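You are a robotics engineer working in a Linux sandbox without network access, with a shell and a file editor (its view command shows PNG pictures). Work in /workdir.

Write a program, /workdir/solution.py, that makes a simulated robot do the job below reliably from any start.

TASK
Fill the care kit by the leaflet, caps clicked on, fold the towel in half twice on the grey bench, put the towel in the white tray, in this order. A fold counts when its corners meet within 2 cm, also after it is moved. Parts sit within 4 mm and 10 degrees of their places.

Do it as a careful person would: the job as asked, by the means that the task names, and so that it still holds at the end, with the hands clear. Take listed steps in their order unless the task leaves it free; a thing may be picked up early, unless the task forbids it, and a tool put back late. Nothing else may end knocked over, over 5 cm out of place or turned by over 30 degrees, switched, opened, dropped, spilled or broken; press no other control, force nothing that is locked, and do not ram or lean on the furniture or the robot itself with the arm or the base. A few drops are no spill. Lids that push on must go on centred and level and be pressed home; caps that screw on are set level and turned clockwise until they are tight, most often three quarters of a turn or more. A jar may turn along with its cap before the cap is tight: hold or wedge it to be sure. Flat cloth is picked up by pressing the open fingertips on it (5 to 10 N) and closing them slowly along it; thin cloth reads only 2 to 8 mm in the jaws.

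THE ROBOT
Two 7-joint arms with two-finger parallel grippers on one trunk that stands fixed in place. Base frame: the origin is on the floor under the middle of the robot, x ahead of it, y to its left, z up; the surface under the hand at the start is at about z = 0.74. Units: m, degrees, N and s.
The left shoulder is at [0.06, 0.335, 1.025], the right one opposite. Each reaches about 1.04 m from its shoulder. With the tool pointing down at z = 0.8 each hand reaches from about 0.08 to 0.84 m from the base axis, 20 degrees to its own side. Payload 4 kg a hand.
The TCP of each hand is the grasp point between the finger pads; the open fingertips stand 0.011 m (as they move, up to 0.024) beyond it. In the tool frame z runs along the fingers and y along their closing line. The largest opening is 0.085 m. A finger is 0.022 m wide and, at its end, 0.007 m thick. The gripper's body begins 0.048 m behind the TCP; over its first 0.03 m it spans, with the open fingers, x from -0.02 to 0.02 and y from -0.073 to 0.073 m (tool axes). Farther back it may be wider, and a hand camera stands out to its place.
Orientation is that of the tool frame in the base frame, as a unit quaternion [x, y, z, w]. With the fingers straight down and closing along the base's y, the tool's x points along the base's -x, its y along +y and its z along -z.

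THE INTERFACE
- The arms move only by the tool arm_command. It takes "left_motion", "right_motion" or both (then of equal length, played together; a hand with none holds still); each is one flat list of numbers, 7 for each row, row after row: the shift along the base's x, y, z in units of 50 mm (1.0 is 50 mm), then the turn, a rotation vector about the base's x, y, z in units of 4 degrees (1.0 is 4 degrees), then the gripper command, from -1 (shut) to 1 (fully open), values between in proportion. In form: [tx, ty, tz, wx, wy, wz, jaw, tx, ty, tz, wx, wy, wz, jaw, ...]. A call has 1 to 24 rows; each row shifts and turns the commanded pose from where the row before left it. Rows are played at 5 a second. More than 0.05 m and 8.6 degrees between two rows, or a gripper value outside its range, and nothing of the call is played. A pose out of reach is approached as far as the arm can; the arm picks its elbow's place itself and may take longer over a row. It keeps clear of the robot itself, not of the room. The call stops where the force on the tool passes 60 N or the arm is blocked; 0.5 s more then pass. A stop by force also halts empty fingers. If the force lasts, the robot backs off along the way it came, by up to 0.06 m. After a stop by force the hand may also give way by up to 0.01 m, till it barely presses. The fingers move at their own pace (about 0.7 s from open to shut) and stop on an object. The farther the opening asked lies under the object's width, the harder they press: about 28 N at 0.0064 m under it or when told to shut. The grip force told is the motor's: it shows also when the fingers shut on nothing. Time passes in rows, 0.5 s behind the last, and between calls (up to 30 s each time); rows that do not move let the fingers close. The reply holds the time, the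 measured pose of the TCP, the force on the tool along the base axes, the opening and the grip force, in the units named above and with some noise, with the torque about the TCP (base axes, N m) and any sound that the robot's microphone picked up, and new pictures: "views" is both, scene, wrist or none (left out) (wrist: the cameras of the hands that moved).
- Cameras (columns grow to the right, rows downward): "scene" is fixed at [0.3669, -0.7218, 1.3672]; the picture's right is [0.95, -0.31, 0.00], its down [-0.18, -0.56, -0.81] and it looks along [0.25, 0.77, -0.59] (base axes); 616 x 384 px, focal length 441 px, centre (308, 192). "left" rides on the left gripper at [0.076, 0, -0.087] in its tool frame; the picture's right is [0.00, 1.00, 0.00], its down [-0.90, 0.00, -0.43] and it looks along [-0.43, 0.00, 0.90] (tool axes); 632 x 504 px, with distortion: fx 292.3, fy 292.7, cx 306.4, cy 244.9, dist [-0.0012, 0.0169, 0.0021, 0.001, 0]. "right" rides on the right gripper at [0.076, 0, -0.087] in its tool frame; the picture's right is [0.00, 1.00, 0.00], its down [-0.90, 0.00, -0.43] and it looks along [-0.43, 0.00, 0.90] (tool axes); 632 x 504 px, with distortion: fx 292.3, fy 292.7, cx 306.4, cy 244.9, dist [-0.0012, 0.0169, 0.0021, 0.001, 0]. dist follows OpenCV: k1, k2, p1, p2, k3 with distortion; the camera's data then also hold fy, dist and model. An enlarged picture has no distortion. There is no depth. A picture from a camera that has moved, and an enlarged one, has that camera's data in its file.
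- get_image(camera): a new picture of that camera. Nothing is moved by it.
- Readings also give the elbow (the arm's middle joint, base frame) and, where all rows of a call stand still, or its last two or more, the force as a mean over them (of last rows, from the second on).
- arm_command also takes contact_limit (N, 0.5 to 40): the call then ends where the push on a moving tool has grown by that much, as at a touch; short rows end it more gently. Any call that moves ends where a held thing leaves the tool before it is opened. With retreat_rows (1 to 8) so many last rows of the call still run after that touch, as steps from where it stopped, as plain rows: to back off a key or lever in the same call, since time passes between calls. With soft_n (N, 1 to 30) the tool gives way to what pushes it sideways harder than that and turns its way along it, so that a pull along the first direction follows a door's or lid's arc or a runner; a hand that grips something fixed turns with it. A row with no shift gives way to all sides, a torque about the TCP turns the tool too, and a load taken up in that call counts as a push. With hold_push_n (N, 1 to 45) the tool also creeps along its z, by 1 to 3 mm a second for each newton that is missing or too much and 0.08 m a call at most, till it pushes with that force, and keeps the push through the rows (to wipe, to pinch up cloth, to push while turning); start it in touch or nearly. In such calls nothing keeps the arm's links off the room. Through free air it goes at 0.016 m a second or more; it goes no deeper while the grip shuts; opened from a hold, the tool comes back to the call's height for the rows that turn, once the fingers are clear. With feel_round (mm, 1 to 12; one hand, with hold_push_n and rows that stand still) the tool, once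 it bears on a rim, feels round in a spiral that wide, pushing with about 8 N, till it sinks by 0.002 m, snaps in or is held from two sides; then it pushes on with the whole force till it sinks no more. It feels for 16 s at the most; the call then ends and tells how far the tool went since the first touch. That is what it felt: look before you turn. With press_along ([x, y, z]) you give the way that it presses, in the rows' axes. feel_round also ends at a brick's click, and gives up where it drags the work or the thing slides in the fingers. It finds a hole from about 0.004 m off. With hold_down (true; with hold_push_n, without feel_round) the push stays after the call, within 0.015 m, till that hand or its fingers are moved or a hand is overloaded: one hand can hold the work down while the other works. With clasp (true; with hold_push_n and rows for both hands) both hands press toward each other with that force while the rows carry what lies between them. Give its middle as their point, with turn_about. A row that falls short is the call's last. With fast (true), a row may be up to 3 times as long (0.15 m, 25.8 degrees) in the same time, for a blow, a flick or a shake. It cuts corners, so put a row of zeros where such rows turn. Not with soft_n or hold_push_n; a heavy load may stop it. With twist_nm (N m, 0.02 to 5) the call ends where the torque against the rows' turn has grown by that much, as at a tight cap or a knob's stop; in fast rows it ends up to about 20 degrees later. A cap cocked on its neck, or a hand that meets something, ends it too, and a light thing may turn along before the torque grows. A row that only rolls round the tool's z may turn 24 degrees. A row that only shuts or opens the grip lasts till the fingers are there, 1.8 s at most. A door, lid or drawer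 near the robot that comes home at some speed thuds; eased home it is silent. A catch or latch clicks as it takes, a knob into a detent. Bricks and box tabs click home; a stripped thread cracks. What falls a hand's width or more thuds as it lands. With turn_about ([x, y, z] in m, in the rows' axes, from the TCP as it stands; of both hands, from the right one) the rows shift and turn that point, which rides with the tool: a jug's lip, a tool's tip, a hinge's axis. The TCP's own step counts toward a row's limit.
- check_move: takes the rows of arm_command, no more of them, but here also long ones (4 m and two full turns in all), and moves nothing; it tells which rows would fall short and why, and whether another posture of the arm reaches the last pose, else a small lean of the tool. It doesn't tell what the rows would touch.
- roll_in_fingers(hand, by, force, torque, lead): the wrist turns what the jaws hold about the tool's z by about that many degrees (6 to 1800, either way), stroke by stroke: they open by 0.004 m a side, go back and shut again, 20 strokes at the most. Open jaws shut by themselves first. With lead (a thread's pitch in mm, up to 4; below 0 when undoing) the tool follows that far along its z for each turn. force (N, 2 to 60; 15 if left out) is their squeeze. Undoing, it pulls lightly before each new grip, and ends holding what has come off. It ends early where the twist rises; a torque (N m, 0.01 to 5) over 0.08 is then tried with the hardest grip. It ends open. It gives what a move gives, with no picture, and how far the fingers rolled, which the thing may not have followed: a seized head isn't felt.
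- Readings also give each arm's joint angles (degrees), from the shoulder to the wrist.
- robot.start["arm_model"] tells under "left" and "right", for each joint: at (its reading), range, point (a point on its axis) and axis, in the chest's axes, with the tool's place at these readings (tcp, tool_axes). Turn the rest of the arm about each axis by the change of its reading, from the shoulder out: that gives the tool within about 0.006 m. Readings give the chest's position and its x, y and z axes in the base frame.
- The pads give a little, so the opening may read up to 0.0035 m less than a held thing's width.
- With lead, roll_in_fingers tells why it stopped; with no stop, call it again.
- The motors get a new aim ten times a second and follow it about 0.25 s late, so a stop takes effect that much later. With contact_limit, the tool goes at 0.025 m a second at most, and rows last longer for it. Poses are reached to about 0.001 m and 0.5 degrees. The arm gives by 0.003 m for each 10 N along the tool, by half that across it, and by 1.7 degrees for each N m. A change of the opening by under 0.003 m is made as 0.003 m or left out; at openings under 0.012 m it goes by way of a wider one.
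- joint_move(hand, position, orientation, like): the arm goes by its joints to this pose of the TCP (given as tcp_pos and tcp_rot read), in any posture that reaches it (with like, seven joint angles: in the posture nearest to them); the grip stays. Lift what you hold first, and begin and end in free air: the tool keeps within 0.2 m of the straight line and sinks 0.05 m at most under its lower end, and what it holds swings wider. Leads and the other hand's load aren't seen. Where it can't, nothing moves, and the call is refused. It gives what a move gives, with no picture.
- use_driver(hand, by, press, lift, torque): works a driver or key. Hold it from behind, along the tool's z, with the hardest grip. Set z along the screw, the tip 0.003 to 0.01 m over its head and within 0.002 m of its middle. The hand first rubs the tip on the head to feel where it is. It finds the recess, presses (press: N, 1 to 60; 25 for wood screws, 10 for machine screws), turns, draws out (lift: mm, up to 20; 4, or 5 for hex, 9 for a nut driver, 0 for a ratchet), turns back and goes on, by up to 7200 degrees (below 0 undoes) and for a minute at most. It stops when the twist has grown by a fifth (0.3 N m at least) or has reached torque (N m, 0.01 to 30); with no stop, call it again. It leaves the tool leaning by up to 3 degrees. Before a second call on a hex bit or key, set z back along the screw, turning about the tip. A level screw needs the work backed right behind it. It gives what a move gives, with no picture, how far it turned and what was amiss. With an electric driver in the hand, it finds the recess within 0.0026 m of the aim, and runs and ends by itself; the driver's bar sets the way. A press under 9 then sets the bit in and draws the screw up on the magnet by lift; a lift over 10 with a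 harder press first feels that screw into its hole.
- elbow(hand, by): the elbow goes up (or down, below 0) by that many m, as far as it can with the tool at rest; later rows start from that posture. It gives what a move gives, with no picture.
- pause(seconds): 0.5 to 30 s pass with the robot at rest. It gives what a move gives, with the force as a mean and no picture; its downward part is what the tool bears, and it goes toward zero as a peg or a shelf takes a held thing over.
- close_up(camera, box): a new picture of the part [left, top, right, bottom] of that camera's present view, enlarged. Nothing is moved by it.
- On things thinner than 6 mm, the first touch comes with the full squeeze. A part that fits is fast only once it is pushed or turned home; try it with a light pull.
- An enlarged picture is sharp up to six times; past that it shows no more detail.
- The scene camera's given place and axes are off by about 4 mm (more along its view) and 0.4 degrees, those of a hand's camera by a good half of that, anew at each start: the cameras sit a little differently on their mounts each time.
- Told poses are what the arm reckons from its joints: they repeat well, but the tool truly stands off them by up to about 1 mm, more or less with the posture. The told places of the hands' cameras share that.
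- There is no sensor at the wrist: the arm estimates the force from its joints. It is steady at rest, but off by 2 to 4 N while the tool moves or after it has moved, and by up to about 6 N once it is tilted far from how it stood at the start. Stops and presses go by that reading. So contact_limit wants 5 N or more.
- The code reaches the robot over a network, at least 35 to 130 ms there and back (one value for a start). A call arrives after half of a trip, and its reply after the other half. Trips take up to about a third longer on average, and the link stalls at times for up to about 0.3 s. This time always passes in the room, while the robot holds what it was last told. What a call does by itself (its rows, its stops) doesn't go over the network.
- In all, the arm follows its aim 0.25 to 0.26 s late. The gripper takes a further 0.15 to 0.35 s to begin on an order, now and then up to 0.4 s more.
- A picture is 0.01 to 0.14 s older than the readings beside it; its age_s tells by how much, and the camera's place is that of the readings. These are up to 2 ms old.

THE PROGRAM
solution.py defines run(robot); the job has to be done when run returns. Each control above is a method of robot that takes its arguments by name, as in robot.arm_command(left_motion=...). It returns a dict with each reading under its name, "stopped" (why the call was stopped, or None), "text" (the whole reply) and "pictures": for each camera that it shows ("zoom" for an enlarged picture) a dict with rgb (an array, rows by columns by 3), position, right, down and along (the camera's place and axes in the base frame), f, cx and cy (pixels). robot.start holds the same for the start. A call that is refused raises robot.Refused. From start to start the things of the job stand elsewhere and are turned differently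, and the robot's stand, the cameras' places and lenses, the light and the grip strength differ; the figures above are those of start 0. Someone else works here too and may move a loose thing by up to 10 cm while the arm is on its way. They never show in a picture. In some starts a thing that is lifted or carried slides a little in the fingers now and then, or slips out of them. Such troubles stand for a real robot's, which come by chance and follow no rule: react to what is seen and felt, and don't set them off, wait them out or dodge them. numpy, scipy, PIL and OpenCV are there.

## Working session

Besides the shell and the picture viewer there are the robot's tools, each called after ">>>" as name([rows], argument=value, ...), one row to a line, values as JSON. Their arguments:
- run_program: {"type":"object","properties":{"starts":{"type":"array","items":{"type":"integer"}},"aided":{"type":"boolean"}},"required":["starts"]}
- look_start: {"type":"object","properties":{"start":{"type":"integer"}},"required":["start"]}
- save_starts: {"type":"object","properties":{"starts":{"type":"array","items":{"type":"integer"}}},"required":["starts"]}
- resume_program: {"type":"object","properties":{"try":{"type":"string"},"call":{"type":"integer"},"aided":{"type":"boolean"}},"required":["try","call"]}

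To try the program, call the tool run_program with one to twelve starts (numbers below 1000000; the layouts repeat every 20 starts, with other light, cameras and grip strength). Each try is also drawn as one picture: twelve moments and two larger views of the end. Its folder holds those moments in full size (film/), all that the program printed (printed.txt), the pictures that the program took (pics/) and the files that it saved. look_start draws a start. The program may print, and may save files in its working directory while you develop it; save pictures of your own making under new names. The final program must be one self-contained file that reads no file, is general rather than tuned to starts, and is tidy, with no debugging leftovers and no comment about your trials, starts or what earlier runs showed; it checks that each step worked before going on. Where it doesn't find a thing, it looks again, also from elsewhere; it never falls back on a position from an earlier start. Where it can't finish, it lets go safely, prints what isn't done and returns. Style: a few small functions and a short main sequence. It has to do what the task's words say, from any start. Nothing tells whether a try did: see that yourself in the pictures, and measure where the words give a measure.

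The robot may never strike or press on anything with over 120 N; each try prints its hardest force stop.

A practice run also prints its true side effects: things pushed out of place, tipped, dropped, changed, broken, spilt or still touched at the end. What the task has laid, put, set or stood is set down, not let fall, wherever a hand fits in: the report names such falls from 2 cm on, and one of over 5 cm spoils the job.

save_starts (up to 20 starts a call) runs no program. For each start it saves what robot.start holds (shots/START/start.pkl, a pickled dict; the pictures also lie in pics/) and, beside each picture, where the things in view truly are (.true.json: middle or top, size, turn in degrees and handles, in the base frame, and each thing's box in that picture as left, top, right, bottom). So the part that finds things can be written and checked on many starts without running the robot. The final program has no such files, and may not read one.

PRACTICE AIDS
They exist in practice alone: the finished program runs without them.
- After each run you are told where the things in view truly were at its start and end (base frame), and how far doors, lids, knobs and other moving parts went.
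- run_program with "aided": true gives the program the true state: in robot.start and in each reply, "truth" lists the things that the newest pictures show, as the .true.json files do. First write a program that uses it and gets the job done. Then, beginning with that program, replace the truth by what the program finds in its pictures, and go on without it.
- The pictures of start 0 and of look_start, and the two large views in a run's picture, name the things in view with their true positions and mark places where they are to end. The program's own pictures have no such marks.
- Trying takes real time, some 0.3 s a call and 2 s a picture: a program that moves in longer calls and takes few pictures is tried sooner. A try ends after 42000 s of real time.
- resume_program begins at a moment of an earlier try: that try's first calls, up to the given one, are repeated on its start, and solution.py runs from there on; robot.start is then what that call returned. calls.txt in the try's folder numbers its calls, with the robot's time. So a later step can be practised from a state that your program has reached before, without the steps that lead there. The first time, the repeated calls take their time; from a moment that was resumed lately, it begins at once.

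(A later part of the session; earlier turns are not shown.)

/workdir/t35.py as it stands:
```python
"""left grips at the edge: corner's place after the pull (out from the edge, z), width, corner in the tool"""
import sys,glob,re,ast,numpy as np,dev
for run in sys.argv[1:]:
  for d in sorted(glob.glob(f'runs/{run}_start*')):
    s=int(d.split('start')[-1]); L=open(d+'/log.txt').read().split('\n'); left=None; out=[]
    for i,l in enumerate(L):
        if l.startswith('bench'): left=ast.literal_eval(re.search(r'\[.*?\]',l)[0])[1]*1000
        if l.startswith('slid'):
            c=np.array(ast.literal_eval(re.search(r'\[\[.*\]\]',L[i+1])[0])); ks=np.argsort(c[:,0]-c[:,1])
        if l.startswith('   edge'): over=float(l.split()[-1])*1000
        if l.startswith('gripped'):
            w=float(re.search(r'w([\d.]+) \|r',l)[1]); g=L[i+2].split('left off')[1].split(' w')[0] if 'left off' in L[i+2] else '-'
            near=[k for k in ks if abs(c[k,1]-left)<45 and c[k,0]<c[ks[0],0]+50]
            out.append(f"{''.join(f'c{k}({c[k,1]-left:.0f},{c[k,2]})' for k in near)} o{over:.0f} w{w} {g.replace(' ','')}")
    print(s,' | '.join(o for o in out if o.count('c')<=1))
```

```bash
cd /workdir; sed -n 1,300p src/d_fold.py
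```

```text
class Pinches:
    """Both hands upright on a line of the towel. The line's angle is the bearing from the right hand to the left."""
    length = TOWEL_SIDE - BITE

    def __init__(self, centre, angle, span, end_centre):
        self.span, self.turn, self.room = span, {}, 0.155
        for hand in HANDS:
            ends = [(a, easy_yaw(hand, self.point(hand, c, a))) for c, a in ((centre, angle), (end_centre, 90))]
            twist = {turn: max(abs(a + turn - easy) for a, easy in ends) for turn in range(-360, 541, 180)}
            outward = [turn for turn in twist if (turn % 360 == 180) == (hand == "left") and twist[turn] < 140]
            turn = min(outward or twist, key=twist.get)
            self.turn[hand] = min([turn + skew for skew in (0, 15, -15, 30, -30, 45, -45)], key=lambda t: max(
                18, np.linalg.norm(level_pose(hand, self.point(hand, centre, angle), 0.0, angle + t, BITE)[4:6])))
            self.room = self.room if outward else 0.22

    def point(self, hand, centre, angle):
        return centre + SIDE[hand] * self.span / 2 * heading(angle)

    def poses(self, centre, angle, up, opening=0.0, tilt=(0.0, 0.0)):
        """The hands lean apart as they need room."""
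        apart = np.clip((self.room - self.span) * 160, 0, 18)
        return {h: level_pose(h, self.point(h, centre, angle), up, angle + turn, opening,
                              tilt - SIDE[h] * apart * heading(angle + turn) * np.sign(heading(turn)[0]))
                for h, turn in self.turn.items()}

    def hanging(self, x, y, up):
        return self.poses(np.array([x, y - 0.4 * max(0.26 - self.span, 0.0)]), 90, up, tilt=X * np.clip((x - 0.26) * 200, -20, 0))


class Faces:
    """Both hands on the corners of an edge, which they hold from the sides by its faces."""
    length = TOWEL_SIDE - AHEAD
    span = TOWEL_SIDE - 2 * DEPTH - 0.012

    def poses(self, centre, angle, up, turned):
        """The hands roll, so that the towel leaves them ahead (turned 0), downward (1) or backward (2)."""
        tilt = TILT + np.interp(turned, [0.0, 1.0, 1.5], [0, 10, -5])
        return {h: easy_face_pose(h, centre + SIDE[h] * self.span / 2 * heading(angle), up, angle - 90, tilt, 80 * turned, 8 * turned)
                for h in HANDS}

    def hanging(self, x, y, up):
        return self.poses(np.array([x, y]), 90, up, 1.0)

    def flat(self, centre):
        return self.poses(centre + 0.118 * X, 90, 0.018, 1.4)


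def drawn_back(p, way, rise, upright):
    """The leant hand with its fingertips drawn back level and raised, and leant less by upright degrees."""
    new = np.r_[p[:4], p[4:6] - upright * unit(p[4:6]), p[6]]
    return changed(new, fingertip(p) + at_height(-way * unit(p[4:6]), rise) - fingertip(new))


def laying_way(centre, angle, upright=0.0):
    """Poses of the right hand, which holds the folded towel by its corners, from over a place till it lies there.
    They allow for the little that it turns and lags behind."""
    centre, angle = from_frame(np.r_[centre, angle], [0.005, -0.007]), angle - 3
    diagonal = heading(angle + 45)
    end = Corner("right", centre - 0.1 * diagonal, angle).point(*STACK_GRIP)
    return [easy_face_pose("right", end + 0.158 * along * diagonal, 0.017 + 0.147 * rise, angle + 45 * turned,
                           48 - 3 * turned - upright * (0.3 + 0.7 * turned), 90 * turned) for along, rise, turned in LAY]


class Towel:
    def __init__(self, arms):
        self.arms = arms
        self.front = self.left = self.spot = None
        self.creased_near = self.missed = False

    # ------------------------------------------------------------ looking

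    def view(self, target, distance, yaw, lean=9.0, off_axis=16.5, outward=None, **others):
        """The left hand's picture of a place on the bench."""
        p = within_reach("left", view_pose("left", at_height(target, BENCH_Z), distance, yaw, lean, off_axis), outward)
        self.arms.move({"left": p, **others}, step=0.05, rest=1, views="wrist")
        return self.arms.seen("left")

    def survey_bench(self):
        """Measure the bench's front and left edges, and the left camera's mounting."""
        for target, yaw in (((0.42, 0.28), 270), ((0.35, 0.25), 180), ((0.45, 0.5), 270), ((0.45, 0.1), 270)):
            pictures = [self.view(target, 0.52, yaw)]
            guess = find_bench(pictures[0])
            if guess is None:
                continue
            pictures += [self.view(guess[:2] + place, 0.26, yaw, 0, 20, X)
                         for place, yaw in (((0.14, -0.05), 270), ((0.07, -0.1), 180), ((0.14, -0.06), 90))]
            corner, mount, share = fit_edges(bench_edges, [dict(p, rgb=p["rgb"][..., 2:].repeat(3, axis=2)) for p in pictures],
                                             guess, np.zeros(6), 0.012)
            print("bench", corner.round(4).tolist(), (mount * 1000).round(1), round(share, 2))
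            if share > 0.6:
                self.arms.mount["left"] = mount
                self.front, self.left = from_frame(corner, [0.0, -0.15])[0], from_frame(corner, [0.12, 0.0])[1]
                self.spot = np.array([np.clip(0.36, self.front + 0.035, self.front + 0.085) + TOWEL_SIDE / 2, self.left - 0.17])
                return
        raise Failed("the bench's edges were not found")

    def park(self, y):
        """The right hand's waiting pose. A twisted arm is brought there at once, from far enough back to swing clear of the leaflet."""
        arms, p = self.arms, pose([0.48, y, BENCH_Z + 0.28], 205)
        if arms.twisted("right"):
            here = arms.pose["right"]
            back = changed(here, [min(0.4 - here[0], 0.0), -0.04, 0.0], z=max(here[2], BENCH_Z + 0.23), opening=OPEN)
            arms.go("right", within_reach("right", back), step=0.05)
            arms.untwist("right", p)
        return p

    def on_bench(self, places):
        return (places[..., 0] > self.front + 0.003) & (places[..., 1] < self.left - 0.003)

    def shape(self, picture, centre, half):
        """Outline and area of the towel round a place. Beyond the bench's edges, the floor is of a warm colour too."""
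        plan = Plan(centre, half, 0.001, BENCH_Z + 0.003)
        return outline(plan, plan.draw(picture, warmth(picture)) > np.where(self.on_bench(plan.points), 0.45, 0.85))

    def shape_below(self, place, distance=0.24):
        """The towel's outline and area round a place, seen from straight above."""
        yaw = 90 if self.arms.pose["left"][3] < 150 else 270
        points, area = self.shape(self.view(place, distance, yaw, 0, 20, X), place, 0.17)
        self.note("find")
        if area < 0.002:
            raise Spoilt("the towel is not where it should be")
        return points, area

    def look(self, centre, room=0.0):
        """Outline and area of the towel, seen from above."""
        yaw = min((180, 270), key=lambda y: abs(y - self.arms.pose["left"][3]))
        picture = self.view(centre, 0.45, yaw, right=self.park(min(centre[1] - 0.38, -0.25) - room))
        self.arms.untwist("right")
        return self.shape(picture, centre, 0.35)

    def locate(self):
        """The towel's outline and area from right above it. It is looked for where it is laid out, then round about."""
        for place in self.spot + [(0.0, -0.02), (0.0, -0.25), (0.2, 0.0), (-0.15, 0.0)]:
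            points, area = self.look(place)
            if area > 0.004:
                middle = points.mean(axis=0)
                return self.look(middle) if np.linalg.norm(middle - place) > 0.08 else (points, area)
        raise Failed("the towel was not found on the bench")

    def find(self, corner, reach):
        """The corner as it is seen from straight above."""
        tip = tip_near(self.shape_below(corner.point(0.02, 0.02))[0], corner.place, heading(corner.angle - SIDE[corner.hand] * 45), reach)
        if tip is None:
            raise Spoilt("a corner is not where it should be")
        return Corner(corner.hand, tip.place, wrap(bearing(tip.inward) + SIDE[corner.hand] * 45))

    # ------------------------------------------------------------ handling cloth

    def sweep(self, poses, opening, sides):
        """Work the fingers slowly to an opening while one fingertip of each hand keeps its place."""
        paths, steps = {}, int(max(abs(opening - p[6]) for p in poses.values()) / 0.007) + 1
        for h, p in poses.items():
            gaps = p[6] + np.clip(np.arange(-1, steps + 2) / steps, 0, 1) * (opening - p[6])
            sway = 0.0006 * rotation(p).apply([1.0, 0.0, 0.0])
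            paths[h] = [changed(opened(p, gaps[k], sides[h]), sway * (k % 2), opening=gaps[k + 1]) for k in range(steps + 2)]
        if self.arms.play(paths):
            self.arms.move({h: path[-1] for h, path in paths.items()}, rest=2)

    def press(self, poses, force):
        """Set the fingertips down. Returns the poses in which they press with that force."""
        arms = self.arms
        arms.move({h: changed(p, 0.025 * UP) for h, p in poses.items()}, step=0.025, rest=2)
        free = {h: arms.force(h)[2] for h in poses}
        poses = {h: changed(p, -(0.001 + 0.0003 * force) * UP) for h, p in poses.items()}
        arms.move({h: changed(p, 0.012 * UP) for h, p in poses.items()}, poses, step=0.02, rest=2)
        return {h: changed(p, np.clip((arms.force(h)[2] - free[h] - force) * 0.0003, -0.003, 0.006) * UP) for h, p in poses.items()}

    def glide(self, *goals, speed=0.02, rest=0, **options):
        """Move through the goals with a gentle start and stop, so that the towel does not swing."""
        hands = list(goals[0])
        nodes = np.array([[self.arms.pose[h] for h in hands]] + [[goal[h] for h in hands] for goal in goals])
        spans = np.abs(np.diff(nodes, axis=0))
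        cost = np.maximum(np.linalg.norm(spans[..., :3], axis=-1) / speed,
                          (spans[..., 3] + np.linalg.norm(spans[..., 4:6], axis=-1)) / 8).max(axis=1)
        run = np.r_[0, np.cumsum(cost + 1e-6)]
        pace = np.r_[np.convolve(np.ones(int(np.ceil(run[-1]))), np.ones(4) / 4), np.zeros(rest)]
        reached = np.cumsum(pace) / pace.sum() * run[-1]
        return self.arms.play({h: [np.array([np.interp(r, run, column) for column in nodes[:, k].T]) for r in reached]
                               for k, h in enumerate(hands)}, **options)

    def gripping(self, hand):
        return self.arms.pose[hand][6] == 0.0 and self.arms.width(hand) > 0.0005

    def feels(self, hand, layers):
        """Whether what the fingers hold is as thick as so many layers."""
        return THICKNESS[layers][0] < self.arms.width(hand) < THICKNESS[layers][1]

    def carry(self, *goals, **options):
        """Glide with the towel in every hand that moves."""
        why = self.glide(*goals, **options)
        if why or not all(map(self.gripping, goals[0])):
            raise Spoilt(why or "the towel is not in the fingers")

    def let_go(self, hands, opening):
        """Open the fingers, draw them back and go up."""
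        arms = self.arms
        arms.move({h: changed(arms.pose[h], opening=opening) for h in hands}, rest=1)
        back = {h: within_reach(h, changed(arms.pose[h], -0.05 * rotation(arms.pose[h]).apply(UP))) for h in hands}
        arms.move(back, {h: within_reach(h, changed(p, 0.05 * UP)) for h, p in back.items()}, step=0.025)

    def withdraw(self, uppers, way=0.035, rise=0.003, upright=0.0):
        """Lift the upper fingers, which are on these sides, and draw the lower ones out from under the towel."""
        arms = self.arms
        self.sweep({h: arms.pose[h] for h in uppers}, 0.018, {h: -side for h, side in uppers.items()})
        back = {h: within_reach(h, drawn_back(arms.pose[h], way, rise, upright)) for h in uppers}
        arms.move(back, step=0.012)
        arms.move({h: within_reach(h, changed(p, 0.08 * UP)) for h, p in back.items()}, rest=1)
        self.note("off")

    def put_down(self):
        """Let go of the towel, in the middle of the free part of the bench if the hands hold it up, and go up."""
        arms = self.arms
        shut = [h for h in HANDS if arms.pose[h][6] == 0.0]
        ends = [fingertip(arms.pose[h]) for h in shut if self.gripping(h)]
        if any(end[2] > BENCH_Z + 0.04 for end in ends):
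            middle = np.mean(ends, axis=0)
            shift = at_height(self.spot - middle[:2], 0.0)
            self.glide(*[{h: within_reach(h, changed(arms.pose[h], step)) for h in shut} for step in (
                0.04 * UP, shift - 0.06 * np.r_[X, 0.0] + 0.04 * UP, shift + np.r_[0.06 * X, BENCH_Z + 0.05 - middle[2]])], speed=0.03)
        if shut:
            self.let_go(shut, 0.05)

    def push(self, stops, force):
        """Set the left hand's open fingertips on the towel and take it through the stops, each a dict of poses by hand."""
        arms, start = self.arms, stops[0]["left"]
        arms.go("left", changed(start, 0.1 * UP), step=0.05)
        arms.untwist("left")
        sunk = self.press({"left": start}, force)["left"][:3] - start[:3]
        self.glide(*[dict(stop, left=changed(stop["left"], sunk)) for stop in stops], speed=0.015)
        arms.go("left", changed(stops[-1]["left"], 0.02 * UP), changed(stops[-1]["left"], 0.08 * UP), step=0.03)
        self.note("slid")

    def at_edge(self, x, out, up, opening, tilt=FLAT):
        """The left hand, held nearly flat, with the end of its lower pad so far out from the bench's left edge."""
        return face_pose("left", np.array([x, self.left + out]), up, 0.0, opening, tilt)

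    def take_left(self, place, grip):
        """Wedge the left hand's lower finger under what droops over the left edge beside a corner's place, and shut.
        If what it gets is too thick or too thin, it lets go again. Returns whether it holds."""
        arms, x = self.arms, place[0] + grip.ahead
        clear, wedge = [[self.at_edge(x, out, up, 0.078, tilt) for out, up, tilt in way]
                        for way in (CLEAR_OF_EDGE, WEDGE if place[1] > self.left + 0.022 else SHORT_WEDGE)]
        arms.go("left", *clear, step=0.04)
        arms.go("left", *wedge, step=0.012, rest=1)
        self.note("under")
        self.sweep({"left": arms.pose["left"]}, 0.0, {"left": -1.0})
        arms.go("left", arms.pose["left"], rest=1)
        self.note("gripped")
        if self.feels("left", grip.layers):
            return True
        self.sweep({"left": arms.pose["left"]}, 0.03, {"left": -1.0})
        arms.go("left", changed(arms.pose["left"], 0.02 * np.r_[Y, 0.0]), *clear[::-1], step=0.025)
        return False

    def pulls(self, corner, grip, follow=None):
        """Pull a corner out over the bench's left edge and yield its place, for each try at a grip. A right hand that holds
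        the towel follows by the pose that follow gives. The folded towel is measured by its inner side, for it slides
        off if it is pulled too far."""
        farthest = SHOULDER["left"][0] + np.sqrt(0.634 ** 2 - (self.left + 0.05) ** 2) - grip.ahead
        ahead, square = min(max(corner.place[0], 0.31, self.front + 0.05), farthest), grip is SQUARE
        for out in grip.overhangs:
            end = Corner("left", np.array([ahead, self.left + out]), grip.angle)
            stops = [{"left": pad_pose(c, grip.layers)} for c in (corner, end)]
            if follow:
                stops[0]["right"], stops[1]["right"] = self.arms.pose["right"], follow(end)
            self.push(stops, 6.0)
            points = self.shape_below(end.point(0.02, 0.075 if square else 0.035), 0.3 if square else 0.24)[0]
            x = (points[np.abs(points[:, 1] - self.left + 0.012) < 0.012, 0] - (out + 0.024) * heading(grip.angle)[1]).min(initial=ahead)
            beside = points[np.abs(points[:, 0] - x - 0.035) < 0.035, 1]
            y = beside.min(initial=9.0) + TOWEL_SIDE / 2 + 0.011 if square else beside.max(initial=-9.0)
            print("   edge", round(x - end.place[0], 3), "overhang", round(y - self.left, 3), round(beside.max(initial=-9.0) - self.left, 3))
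            if abs(y - self.left) > 0.08 or abs(x - ahead) > 0.05:
                break
            corner = Corner("left", np.array([x, y + 0.004]), grip.angle)
            if (-0.016 if square else 0.003 - out) < y - end.place[1] < 0.013:
                yield np.array([x, end.place[1]])
                corner.place[1] = corner.place[1] if square else end.place[1]
        raise Spoilt("the left hand did not get the towel's edge")

    def hanging_tip(self, views, place):
        """The corner that hangs free near a place, as the right hand sees it from these views, or None."""
        arms, pictures, pixels = self.arms, [], []
        for view in views:
            arms.go("right", view, step=0.025, rest=2, views="wrist")
            self.note("flank")
            wide = arms.seen("right")
            pictures.append(arms.close_up("right", wide, place, 0.07))
            mask = warmth(pictures[-1], bench_colour(wide)) > np.where(self.on_bench(sight_ends(pictures[-1])), 0.61, 0.85)
            pixels.append(lowest_point(pictures[-1], mask, place, 0.062))
        if any(pixel is None for pixel in pixels):
            return None
        tip, miss = triangulate(pictures, pixels, place)
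        print("   flank", ((tip - place) * 1000).round().tolist(), round(miss * 1000, 1))
        self.note("tip", tip)
        return tip if miss < 0.004 and np.linalg.norm(tip - place) < 0.055 and tip[2] > BENCH_Z + 0.01 else None

    def take_right(self, corner):
        """The left hand pinches the right side edge up, and the right hand shuts on the corner that then hangs free.
```

```bash
cd /workdir; sed -n 300,600p src/d_fold.py
```

```text
        """The left hand pinches the right side edge up, and the right hand shuts on the corner that then hangs free.
        If that fails, the edge is set down again; the next try leaves a flap of another length."""
        arms, yaw = self.arms, 270 + corner.angle
        flap = FLAPS["missed" if self.missed else "creased" if self.creased_near else "clean"]
        pinch = touch_pose(corner.point(flap + BITE / 2, 0.028), PLY, yaw, (0.0, 0.0), BITE)
        lifted = touch_pose(corner.point(flap - 0.005, 0.028), 0.06 + flap / 2, yaw, -35 * heading(corner.angle + 90), 0.0)

        def round_tip(tip, *shifts):
            def poses(back):
                p = face_pose("right", tip, 0.0, corner.angle, 0.0, 55, np.interp(tip[2] - lifted[2], [-0.04, -0.015], [-65, -10]), back)
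                return [changed(p, tip + rotation(p).apply(np.add([AHEAD, 0.0, DEPTH], shift)) - fingertip(p), opening=0.07) for shift in shifts]
            return eased("right", poses)

        low = at_height(corner.point(flap - 0.04, -0.017), BENCH_Z + 0.035)
        wait, = round_tip(low, (0.03, 0.0, -0.13))
        arms.move({"left": changed(pinch, 0.08 * UP), "right": wait}, step=0.05)
        self.sweep(self.press({"left": pinch}, PRESS), 0.0, {"left": -1.0})
        pinched = arms.pose["left"]
        self.carry({"left": lifted})
        for aside in (0.0, 0.016, -0.016):
            tip = self.hanging_tip(round_tip(low, *[(-0.015, aside + y, -0.09) for y in (0.027, -0.027)]), low + [-0.005, -0.003, 0.033])
            if tip is None:
                continue
            before, grip = round_tip(tip, (0.0, 0.0, -0.05), (0.0, 0.0, 0.0))
            arms.go("right", before, grip, step=0.015, rest=1, contact_limit=15)
            arms.go("right", changed(grip, opening=0.0), rest=1)
            self.note("rightgrip")
            if self.feels("right", 1):
                self.missed = False
                self.let_go(["left"], 0.04)
                return self.carry({"right": easy_face_pose("right", corner.point(AHEAD - 0.01, DEPTH + 0.01), 0.022, corner.angle)})
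            arms.go("right", grip, before, step=0.025)
        self.missed = not self.missed
        arms.go("right", wait, step=0.025)
        self.carry({"left": changed(pinched, 0.012 * UP)})
        raise Spoilt("the right hand did not get the corner")

    # ------------------------------------------------------------ spreading

    def raised(self, hold, centre, angle):
        """The way up from two pinches to where the towel hangs free."""
        top = np.array([self.front + 0.08, self.spot[1]])
        return [hold.poses(centre + share * (top - centre), angle + share * (90 - angle), up)
                for share, up in ((0.3, 0.16), (0.65, 0.26))] + [hold.hanging(*top, hold.length + 0.047)]

    def approach(self, hold, centre, angle):
        """The way to just above two pinches."""
        poses = hold.poses(centre, angle, 0.1, BITE)
        return {h: within_reach(h, changed(p, at_height(0.03 * SIDE[h] * heading(angle), 0.08))) for h, p in poses.items()}, poses

    def choose_grip(self, options, skip):
        """The best pair of tips that the hands can take and lay out, after skipping so many."""
        usable = []
        for worth, grip in options[:12]:
            centre, angle, span, _ = grip.line()
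            hold = Pinches(centre, angle, span, self.spot)
            ok = self.arms.reaches(*self.approach(hold, centre, angle), hold.poses(centre, angle, 0.0, BITE), *self.raised(hold, centre, angle))
            print("option", round(worth, 2), (centre * 1000).round().tolist(), round(angle), round(span, 3), hold.turn, ok)
            usable += [(grip, hold)] * ok
            if len(usable) > skip:
                break
        if not usable:
            raise Failed("the towel shows no edge that the hands can take")
        return usable[-1]

    def comb(self, hold, flat=False):
        """Pull the hanging towel taut between the hands, and draw it onto the bench over the front edge, if flat then all of it."""
        arms, y, top = self.arms, self.spot[1], hold.length + 0.047
        self.note("lifted")
        before = hold.span - np.linalg.norm(fingertip(arms.pose["left"]) - fingertip(arms.pose["right"]))
        hold.span += 0.12
        arms.move(hold.hanging(self.front + 0.08, y, top), step=0.005, contact_limit=5)
        hold.span = before + np.linalg.norm(fingertip(arms.pose["left"]) - fingertip(arms.pose["right"])) - 0.005
        print("span", round(hold.span, 3))
        self.carry(hold.hanging(self.front + 0.06, y, top))
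        end = hold.flat(self.spot) if flat else hold.hanging(self.spot[0] - TOWEL_SIDE / 2 + hold.length - 0.015, y, 0.055)
        self.carry(*[hold.hanging(self.front + x, y, up) for x, up in ((-0.035, top - 0.02), (-0.035, top - 0.11), (0.12, 0.09))], end, rest=1)
        self.note("drawn")

    def lay_out(self, grip, hold):
        """Pinch the towel up by two tips, comb it and let go. The inner fingers keep their place as they shut."""
        arms = self.arms
        above, near = self.approach(hold, *grip.line()[:2])
        arms.move(above, step=0.05)
        for hand in HANDS:
            arms.untwist(hand)
        arms.move(near, step=0.05, rest=2, views="wrist")
        grip.ends = {h: t.quality > 0.1 and tip_near(self.shape(arms.seen(h), t.place, 0.16)[0], t.place, t.inward, 0.015) or t
                     for h, t in grip.ends.items()}
        centre, angle, hold.span, inward = grip.line()
        poses = self.press(hold.poses(centre, angle, PLY / 2, BITE, inward * np.degrees(PLY / BITE)), PRESS)
        self.note("pressed")
        self.sweep(poses, 0.0, {h: np.round(rotation(p).apply([0.0, 1.0, 0.0])[:2] @ inward * 0.7) for h, p in poses.items()})
        self.note("shut")
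        hold.span -= 0.008
        self.carry(hold.poses(centre + inward * BITE / 2, angle, 0.04), speed=0.02)
        self.carry(*self.raised(hold, centre, angle), speed=0.04)
        self.creased_near = False
        self.comb(hold)
        self.glide(hold.hanging(arms.pose["left"][0] + 0.02, self.spot[1], 0.005), rest=1)
        self.let_go(HANDS, 0.06)

    def spread(self):
        """Lay the towel out till its near corners are clean. Returns them."""
        best, stalled, combed = 0.0, 0, False
        for _ in range(4):
            points, area = self.locate()
            self.note(f"look area {area:.4f}")
            best, stalled = max(best, area), 0 if area > best + 0.003 or area > 0.078 else stalled + 1
            found = [t for t in tips(points) if self.on_bench(t.place)]
            print([((t.place * 1000).round().tolist(), round(t.angle), round(float(t.quality), 2)) for t in found if t.angle < 125])
            corners = near_corners(points, found)
            if corners and area > 0.052:
                return corners
            try:
                self.lay_out(*self.choose_grip(ranked(points, found, combed), stalled // 2 % 2))
                combed = True
            except Spoilt as trouble:
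                print("SPOILT", trouble)
                self.put_down()
                combed = False
        raise Failed("the towel could not be spread out")

    # ------------------------------------------------------------ folding

    def take_edge(self, left, right):
        """Take the near corners by their faces, the right one first, and lift the towel."""
        arms, hold = self.arms, Faces()
        self.take_right(self.find(right, 0.03))
        self.note("right off")
        grip = CREASED if self.creased_near else CLEAN
        for place in self.pulls(self.find(left, 0.1), grip, lambda end: easy_face_pose("right", end.point(AHEAD, 0.262), 0.022, 0.0)):
            if self.take_left(place, grip):
                break
        self.note("left off")
        ends = [fingertip(arms.pose[h])[:2] for h in HANDS]
        centre, angle, top = np.mean(ends, axis=0), bearing(ends[0] - ends[1]), np.array([self.front + 0.08, self.spot[1]])
        self.carry({h: changed(arms.pose[h], 0.015 * UP) for h in HANDS}, hold.poses(centre, angle, 0.04, 0.0))
        self.note("held")
        self.carry(*[hold.poses(centre + share * (top - centre), angle + share * (90 - angle), up, turned)
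                     for share, up, turned in ((0.3, 0.16, 0.8), (1.0, hold.length + 0.047, 1.0))], speed=0.04)
        return hold

    def draw_out(self):
        """Bring the towel to lie flat with its far edge in the hands. Each pass swaps the near and the far edge, and the
        corners that the heap was pinched by stay creased: they must be in the hands now, so that they end up inside."""
        for _ in range(4):
            hold = self.take_edge(*self.spread())
            self.creased_near = not self.creased_near
            self.comb(hold, flat=self.creased_near)
            if not self.creased_near:
                return hold
            self.withdraw(SIDE)
        raise Spoilt("the towel does not stay flat")

    def first_fold(self, hold):
        """Lay the far edge, which the hands hold, onto the near one. If its corners are not clean, it is laid back.
        The hands stop short by what the corners creep on when they are let go."""
        arms, radius = self.arms, TOWEL_SIDE / 2 - AHEAD
        near = {h: fingertip(arms.pose[h])[:2] + (0.045 - hold.length) * X + SIDE[h] * 0.02 * Y for h in HANDS}
        uneven = (hold.span + 0.005 + 2 * DEPTH - TOWEL_SIDE) / 2

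        def arc(turn):
            left, right = near["left"] + [-0.005, 0.002], near["right"] + [0.007, 0.003]
            along, ahead = unit(left - right), AHEAD + radius * (1 + heading(turn)[0])
            return hold.poses((left + right) / 2 - ahead * across(along) + uneven * along, bearing(along),
                              0.011 + 0.7 * radius * heading(turn)[1], np.interp(turn, [8, 45, 75, 170], [1.5, 1.0, 1.0, 0.0]))

        for turns, reach in (((45, 60, 75, 90, 105), 0.09), ((120, 140), 0.04)):
            self.carry(*map(arc, turns), rest=1, views="wrist")
            self.note("arc")
            seen = {h: outermost(self.shape(arms.seen(h), near[h], 0.16)[0], Corner(h, near[h], 0.0), reach) for h in HANDS}
            near = {h: place for h, (place, _) in seen.items()}
            self.note("near", seen)
        if max(gap for _, gap in seen.values()) > 0.013 or not 0.272 < np.linalg.norm(near["left"] - near["right"]) < 0.31 \
                or abs(uneven) > 0.008:
            self.carry(*map(arc, (120, 90, 60, 45)), hold.flat(self.spot), speed=0.03, rest=1)
            self.withdraw(SIDE)
            raise Spoilt("the corners are not clean")
        self.carry(arc(155), arc(168), arc(180), speed=0.012, rest=1)
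        self.note("landed")
        self.withdraw(SIDE)

    def second_fold(self):
        """Pull the left end over the bench's edge, grip it and peel it over onto the right end. Returns the corners there.
        It goes in a slight bow, which pulls its free part straight."""
        points, area = self.look(self.spot - 0.075 * X, 0.3)
        self.note("FOLD1")
        if not neat(points, area, TOWEL_SIDE):
            raise Spoilt("the first fold is askew")
        corners = quad(points)
        angle = bearing(corners[0] - corners[1]) - 90
        for end in self.pulls(Corner("left", self.find(Corner("left", corners[0], angle), 0.03).place, angle), STRIP):
            near = self.find(Corner("right", end - 0.285 * Y, 0.0), 0.05).place
            self.note("stack", near)
            if self.take_left(end, STRIP):
                break
        self.note("left off")
        start, corners = fingertip(self.arms.pose["left"])[:2], Corner("right", near, bearing(end - near) - 90)
        goal = corners.point(start[0] - end[0] - 0.003, end[1] - start[1] - 0.0045)
        way = [{"left": face_pose("left", start + share * (goal - start) + aside * X, up, share * corners.angle, 0.0, tilt)}
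               for share, aside, up, tilt in PEEL]
        self.carry(*way[:-4])
        self.carry(*way[-4:], speed=0.015, rest=1)
        self.note("over")
        self.withdraw({"left": -1.0})
        return corners

    # ------------------------------------------------------------ stowing

    def check_folded(self, corners):
        """Look whether the towel is a neat square. Returns its corners as they are seen."""
        points, area = self.shape_below(corners.point(0.075, 0.075), 0.3)
        self.note("FOLD2")
        tip = tip_near(points, corners.place, heading(corners.angle + 45), 0.04)
        if not neat(points, area, TOWEL_SIDE / 2) or tip is None:
            raise Spoilt("the second fold is askew")
        return Corner("right", tip.place, (cv2.minAreaRect((points * 1000).astype(np.float32))[2] + 45) % 90 - 45)

    def pick_folded(self, corners):
        """Turn the folded towel's open side out over the left edge, and take it with the left hand. Returns the corners' place."""
        return next(place for place in self.pulls(Corner("left", corners.place, corners.angle + 90), SQUARE) if self.take_left(place, SQUARE))

    def hand_over(self, place):
        """Lift the folded towel, whose corners lie at a place beside the left hand's fingers, and pass them to the right hand.
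        Till that has them, the gripped edge is kept level, or the layers would part; then the corners are turned up.
        The right fingers slide up to the corners nearly shut, which straightens them."""
        arms = self.arms
        self.note("left off")
        start, top = fingertip(arms.pose["left"])[:2], np.array([max(0.4, self.front + 0.12), self.left - 0.22])
        self.carry(*[{"left": face_pose("left", start + share * (top - start), up, 0.0, 0.0, tilt, roll)} for share, up, tilt, roll in LIFT],
                   speed=0.025, rest=2)

        def both(turn, further):
            left, right = [face_pose(h, top, LIFT[-1][1] + turn / 900, 0.0, 0.0, tilt, 90) for h, tilt in zip(HANDS, (LIFT[-1][2] + turn, 88 - turn))]
            tips = fingertip(left) + rotation(left).apply([place[0] - start[0], 0.0, start[1] - place[1]])
            return {"left": left, "right": changed(right, tips + rotation(right).apply([STACK_GRIP[0] + further, 0.0, STACK_GRIP[1]]) - fingertip(right))}

        for further in (0.0, 0.008):
            grip = both(0, further)["right"]
            before, below = [changed(grip, rotation(grip).apply([0.028, 0.0, z]), opening=0.07) for z in (-0.07, 0.0)]
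            arms.go("right", before, step=0.05)
            self.note("offered")
            arms.go("right", below, step=0.02, rest=1)
            arms.go("right", changed(below, opening=0.016), rest=1)
            arms.go("right", changed(grip, opening=0.016), step=0.01, rest=1)
            self.note("combed")
            arms.go("right", grip, rest=1)
            self.note("right off")
            if self.feels("right", 4):
                self.carry(*[both(turn, further) for turn in (11, 22, 33, 43)])
                self.note("both")
                self.let_go(["left"], 0.03)
                arms.go("left", changed(arms.pose["left"], 0.12 * np.r_[Y, 0.0]))
                self.note("passed")
                return
            self.let_go(["right"], 0.07)
        raise Spoilt("the right hand did not get all layers")

    def choose_way(self, tray):
        """The easiest way into the tray's empty part. The right hand keeps off the foam's side, and if it can off the leaflet's."""
        centre = from_frame(tray, POCKET)
        easy = easy_yaw("right", centre)

        def strain(angle):
            way = laying_way(centre, angle)
            return max(abs(stretch("right", p) - 0.48) for p in way) + max(abs(p[3] - easy) for p in way) / 1500 + 0.15 * max(heading(angle)[1], 0.0)

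        for angle in sorted((easy - 157 + wrap(tray[2] + side - easy + 157) for side in (0, 90, -90)), key=strain):
            for upright in (0, 8, 16, 24):
                way = laying_way(centre, angle, upright)
                if self.arms.reaches(*[{"right": p} for p in (*way, drawn_back(way[-1], *OUT_OF_TRAY))]):
                    print("way", round(angle), upright)
                    return [{"right": p} for p in way]
        raise Spoilt("the tray is out of reach")

    def lay_in(self, tray):
        """Lay the towel that hangs in the right hand into the tray."""
        way = self.choose_way(tray)
        self.carry(way[0], speed=0.03, rest=2)
        self.note("overtray")
        self.carry(*way[1:], speed=0.018, rest=1)
        self.note("laid")
        self.withdraw({"right": -1.0}, *OUT_OF_TRAY)

    def check_stowed(self, tray):
        """Look whether the towel lies in the tray's empty part as a neat square."""
        arms, centre = self.arms, from_frame(tray, POCKET)
        arms.go("right", within_reach("right", changed(arms.pose["right"], z=BENCH_Z + 0.17)))
        view = view_pose("right", at_height(centre, BENCH_Z), 0.3, arms.pose["right"][3], 0, 20)
        arms.go("right", within_reach("right", view), rest=1, views="wrist")
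        points, area = self.shape(arms.seen("right"), centre, 0.14)
        self.note("END")
        if not neat(points, area, TOWEL_SIDE / 2) or np.abs(to_frame(tray, points) - POCKET).max() > 0.104:
            raise Failed("the towel does not lie neatly in the tray")
```

```bash
cd /workdir; python3 t33.py 061 2>&1 | tail -40; python3 t35.py 061 | tail -30; python3 t37.py 061 | tail -30
```

```text
260 R: grip -27,5,-21 est 3,0 c3moved 4,-1,0 landed 7,14,27 off 0,7,6 | L: grip -17,-1,-25 est -1,0 c2moved -1,0,-2 landed 7,2,24 off 0,5,0 span 0.25
      F2 grip [[-56, -7, -19], [-58, -5, -15]] w 2.5  err [[-1, -2], [-2, -8]] over -3,0,20 -4,4,18 off -3,-4,7 -4,4,6 c3 moved -25,43,0
261 R: grip -28,-4,-24 est 3,0 c3moved 1,0,0 landed 13,13,33 off 5,3,11 | L: grip -11,-2,-11 est 2,1 c2moved 0,-1,-1 landed 14,-14,18 off 9,-12,1 span 0.242
      F2 grip [[-48, -3, -11], [-55, -10, -22]] w 2.4  err [[0, -1], [-5, -4]] over 5,16,19 -1,4,32 off 7,14,9 -3,2,14 c3 moved -10,48,0
263 R: grip -21,2,-19 est 1,0 c3moved -32,-17,-83 landed -18,-9,-24 off -18,0,-2 | L: grip -18,0,-11 est 0,1 c2moved -30,7,-68 landed -7,2,-17 off -4,-2,-10 span 0.253
      F2 grip [[-45, -6, -26], [-54, 8, -31]] w 4.0  err [[-1, 0], [-19, 0]] over -9,4,33 -17,-4,20 off -15,1,11 -18,-6,0 c3 moved -8,72,-1
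266 R: grip -25,5,-19 est 2,-1 c3moved 0,-1,0 landed 10,9,24 off 2,7,4 | L: grip -8,-1,-19 est 1,0 c2moved 0,0,0 landed 16,-1,21 off 8,2,1 span 0.252
      F2 grip [[-49, -8, -24], [-56, -11, -23]] w 2.4  err [[-1, -3], [-3, -10]] over 3,4,27 -2,2,30 off 4,-2,8 -3,-1,9 c3 moved -42,60,0
270 R: grip -32,4,-26 est 6,1 c3moved 0,0,0 landed 21,17,41 off 3,1,9 | L: grip -9,1,-24 est 0,-1 c2moved 0,0,-4 landed 17,-3,25 off 3,0,2 span 0.248
      F2 grip [[-58, -6, -22], [-58, -8, -22]] w 2.8  err [[0, -1], [-2, -2]] over -3,3,21 1,0,26 off -3,0,8 -4,0,10 c3 moved -16,64,0
271 R: grip -29,2,-22 est 4,2 c3moved 0,-1,0 landed 12,9,24 off 0,7,9 | L: grip -11,0,-25 est 1,-1 c2moved 0,0,0 landed 13,-5,27 off 3,0,5 span 0.243
      F2 grip [[-50, -5, -25], [-57, -9, -22]] w 2.5  err [[-2, -2], [-2, -9]] over 1,1,18 -3,0,25 off 1,-2,5 -4,0,4 c3 moved -8,49,0
275 R: grip -27,0,-20 est 2,1 c3moved 4,-2,0 landed 9,15,29 off -2,5,9 | L: grip -3,0,-14 est 2,-2 c2moved -1,0,1 landed 24,-6,16 off 20,-2,-2 span 0.246
      F2 grip [[-39, 0, -18], [-58, -5, -23]] w 2.4  err [[-1, -2], [1, -7]] over 15,1,17 1,-9,18 off 16,0,9 -2,-8,6 c3 moved -22,48,0
277 R: grip -27,3,-20 est 4,-1 c3moved 9,-2,0 landed 5,13,24 off -7,8,1 | L: grip -17,-1,-23 est 2,1 c2moved -2,-1,-1 landed 10,-4,26 off 5,0,2 span 0.247
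      F2 grip [[-47, -6, -20], [-56, -8, -21]] w 2.4  err [[-3, -1], [3, -9]] over 1,-2,20 -4,-4,24 off -1,-7,7 -5,-5,8 c3 moved -33,49,0
278 R: grip -30,8,-22 est 5,-1 c3moved 13,-3,0 landed -2,16,30 off -10,9,6 | L: grip -17,0,-29 est -1,0 c2moved -2,-2,-2 landed 9,1,29 off 2,4,-1 span 0.245
      F2 grip [[-57, -9, -20], [-59, -8, -18]] w 2.4  err [[-9, 9], [0, 0]] over -10,11,19 -10,12,21 off -11,9,8 -13,12,8 c3 moved -22,47,0
279 R: grip -29,1,-21 est 1,-1 c3moved 0,0,0 landed 12,14,31 off -1,7,6 | L: grip -14,1,-24 est 1,1 c2moved -1,0,0 landed 11,-5,27 off 4,-1,4 span 0.244
      F2 grip [[-53, -4, -23], [-55, -7, -23]] w 2.3  err [[0, -2], [1, -9]] over 1,1,21 -2,7,34 off 0,-2,6 -2,0,8 c3 moved -15,47,0
260 c2(24,-12) o23 w2.2 [[-33,2,-24]] | c1(11,-14) o8 w2.2 [[-17,-1,-25]]
261 c2(22,-1) o23 w2.0 [[-35,0,-19]] | c1(10,-12) o15 w1.5 [[-11,-2,-11]]
263 c2(25,-4) o24 w1.6 [[-33,0,-20]] | c1(10,-9) o19 w0.0 - | c1(-13,17) o17 w0.0 - | c1(-28,16) o14 w0.0 - | c1(19,-15) o26 w2.0 [[-25,-5,-17]] | c2(16,1) o16 w1.6 [[-18,0,-11]]
266 c2(26,-6) o23 w1.5 [[-36,-1,-23]] | c1(10,-8) o15 w2.1 [[-8,-1,-19]]
267 
270 c2(26,-4) o25 w1.5 [[-38,0,-24]] | c1(8,-13) o16 w1.5 [[-9,1,-24]]
271 c2(25,-2) o24 w1.7 [[-35,0,-22]] | c1(14,-11) o13 w1.7 [[-11,0,-25]]
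275 c1(10,-22) o20 w1.6 [[-25,-10,-20]] | c2(22,-4) o21 w1.9 [[-32,-3,-21]] | c1(8,-6) o18 w1.9 [[-3,0,-14]]
276 
277 c2(25,-8) o23 w1.5 [[-34,0,-24]] | c1(9,-10) o17 w2.0 [[-17,-1,-23]]
278 c2(25,-8) o23 w1.6 [[-33,2,-24]] | c1(14,-11) o21 w1.6 [[-17,0,-29]]
279 c2(24,-6) o24 w2.0 [[-34,0,-22]] | c1(16,-6) o15 w2.0 [[-14,1,-24]]
260 c3-est [1,2] c0-est [2,8] moved [0,-2] [-7,-6] yaw 0.9 tip-est [56,20] grip [[-56,-7,-19],[-58,-5,-15]]w2.5 over ['[-58,11,-18]', '[-59,9,-14]'] off-est [-2,-4] [-3,4]
261 c3-est [0,1] c0-est [5,4] moved [1,-5] [-5,-9] yaw 0.9 tip-est [55,21] grip [[-48,-3,-11],[-55,-10,-22]]w2.4 over ['[-49,2,-10]', '[-55,3,-27]'] off-est [8,10] [-2,-2]
263 c3-est [19,0] c0-est [1,0] moved [-1,-1] [0,-1] yaw 1.1 tip-est [55,21] grip [[-45,-6,-26],[-54,8,-31]]w4.0 over ['[-46,0,-27]', '[-55,14,-22]'] off-est [3,0] [0,-7]
266 c3-est [1,3] c0-est [3,10] moved [0,-4] [-2,-4] yaw 1.2 tip-est [56,21] grip [[-49,-8,-24],[-56,-11,-23]]w2.4 over ['[-52,4,-21]', '[-57,3,-25]'] off-est [5,-3] [-2,-2]
270 c3-est [0,1] c0-est [2,2] moved [0,-1] [-3,-1] yaw 0.3 tip-est [55,20] grip [[-58,-6,-22],[-58,-8,-22]]w2.8 over ['[-58,8,-17]', '[-54,7,-23]'] off-est [-3,0] [-4,0]
271 c3-est [2,2] c0-est [2,9] moved [0,-5] [-1,-7] yaw 0.2 tip-est [56,20] grip [[-50,-5,-25],[-57,-9,-22]]w2.5 over ['[-53,14,-18]', '[-57,10,-24]'] off-est [3,-5] [-2,-3]
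275 c3-est [1,2] c0-est [-1,7] moved [0,0] [-1,-2] yaw 0.7 tip-est [55,20] grip [[-39,0,-18],[-58,-5,-23]]w2.4 over ['[-39,10,-14]', '[-53,17,-21]'] off-est [17,2] [-1,-6]
277 c3-est [3,1] c0-est [-3,9] moved [0,0] [-1,-2] yaw 0.3 tip-est [56,19] grip [[-47,-6,-20],[-56,-8,-21]]w2.4 over ['[-52,11,-18]', '[-57,10,-23]'] off-est [2,-6] [-2,-4]
278 c3-est [9,-9] c0-est [0,0] moved [0,-1] [-5,-3] yaw 1.1 tip-est [55,21] grip [[-57,-9,-20],[-59,-8,-18]]w2.4 over ['[-56,10,-17]', '[-56,8,-18]'] off-est [-2,-1] [-4,2]
279 c3-est [0,2] c0-est [-1,9] moved [1,-4] [-2,-9] yaw 1.1 tip-est [56,21] grip [[-53,-4,-23],[-55,-7,-23]]w2.3 over ['[-54,11,-19]', '[-57,-2,-26]'] off-est [1,-4] [-1,-2]
```

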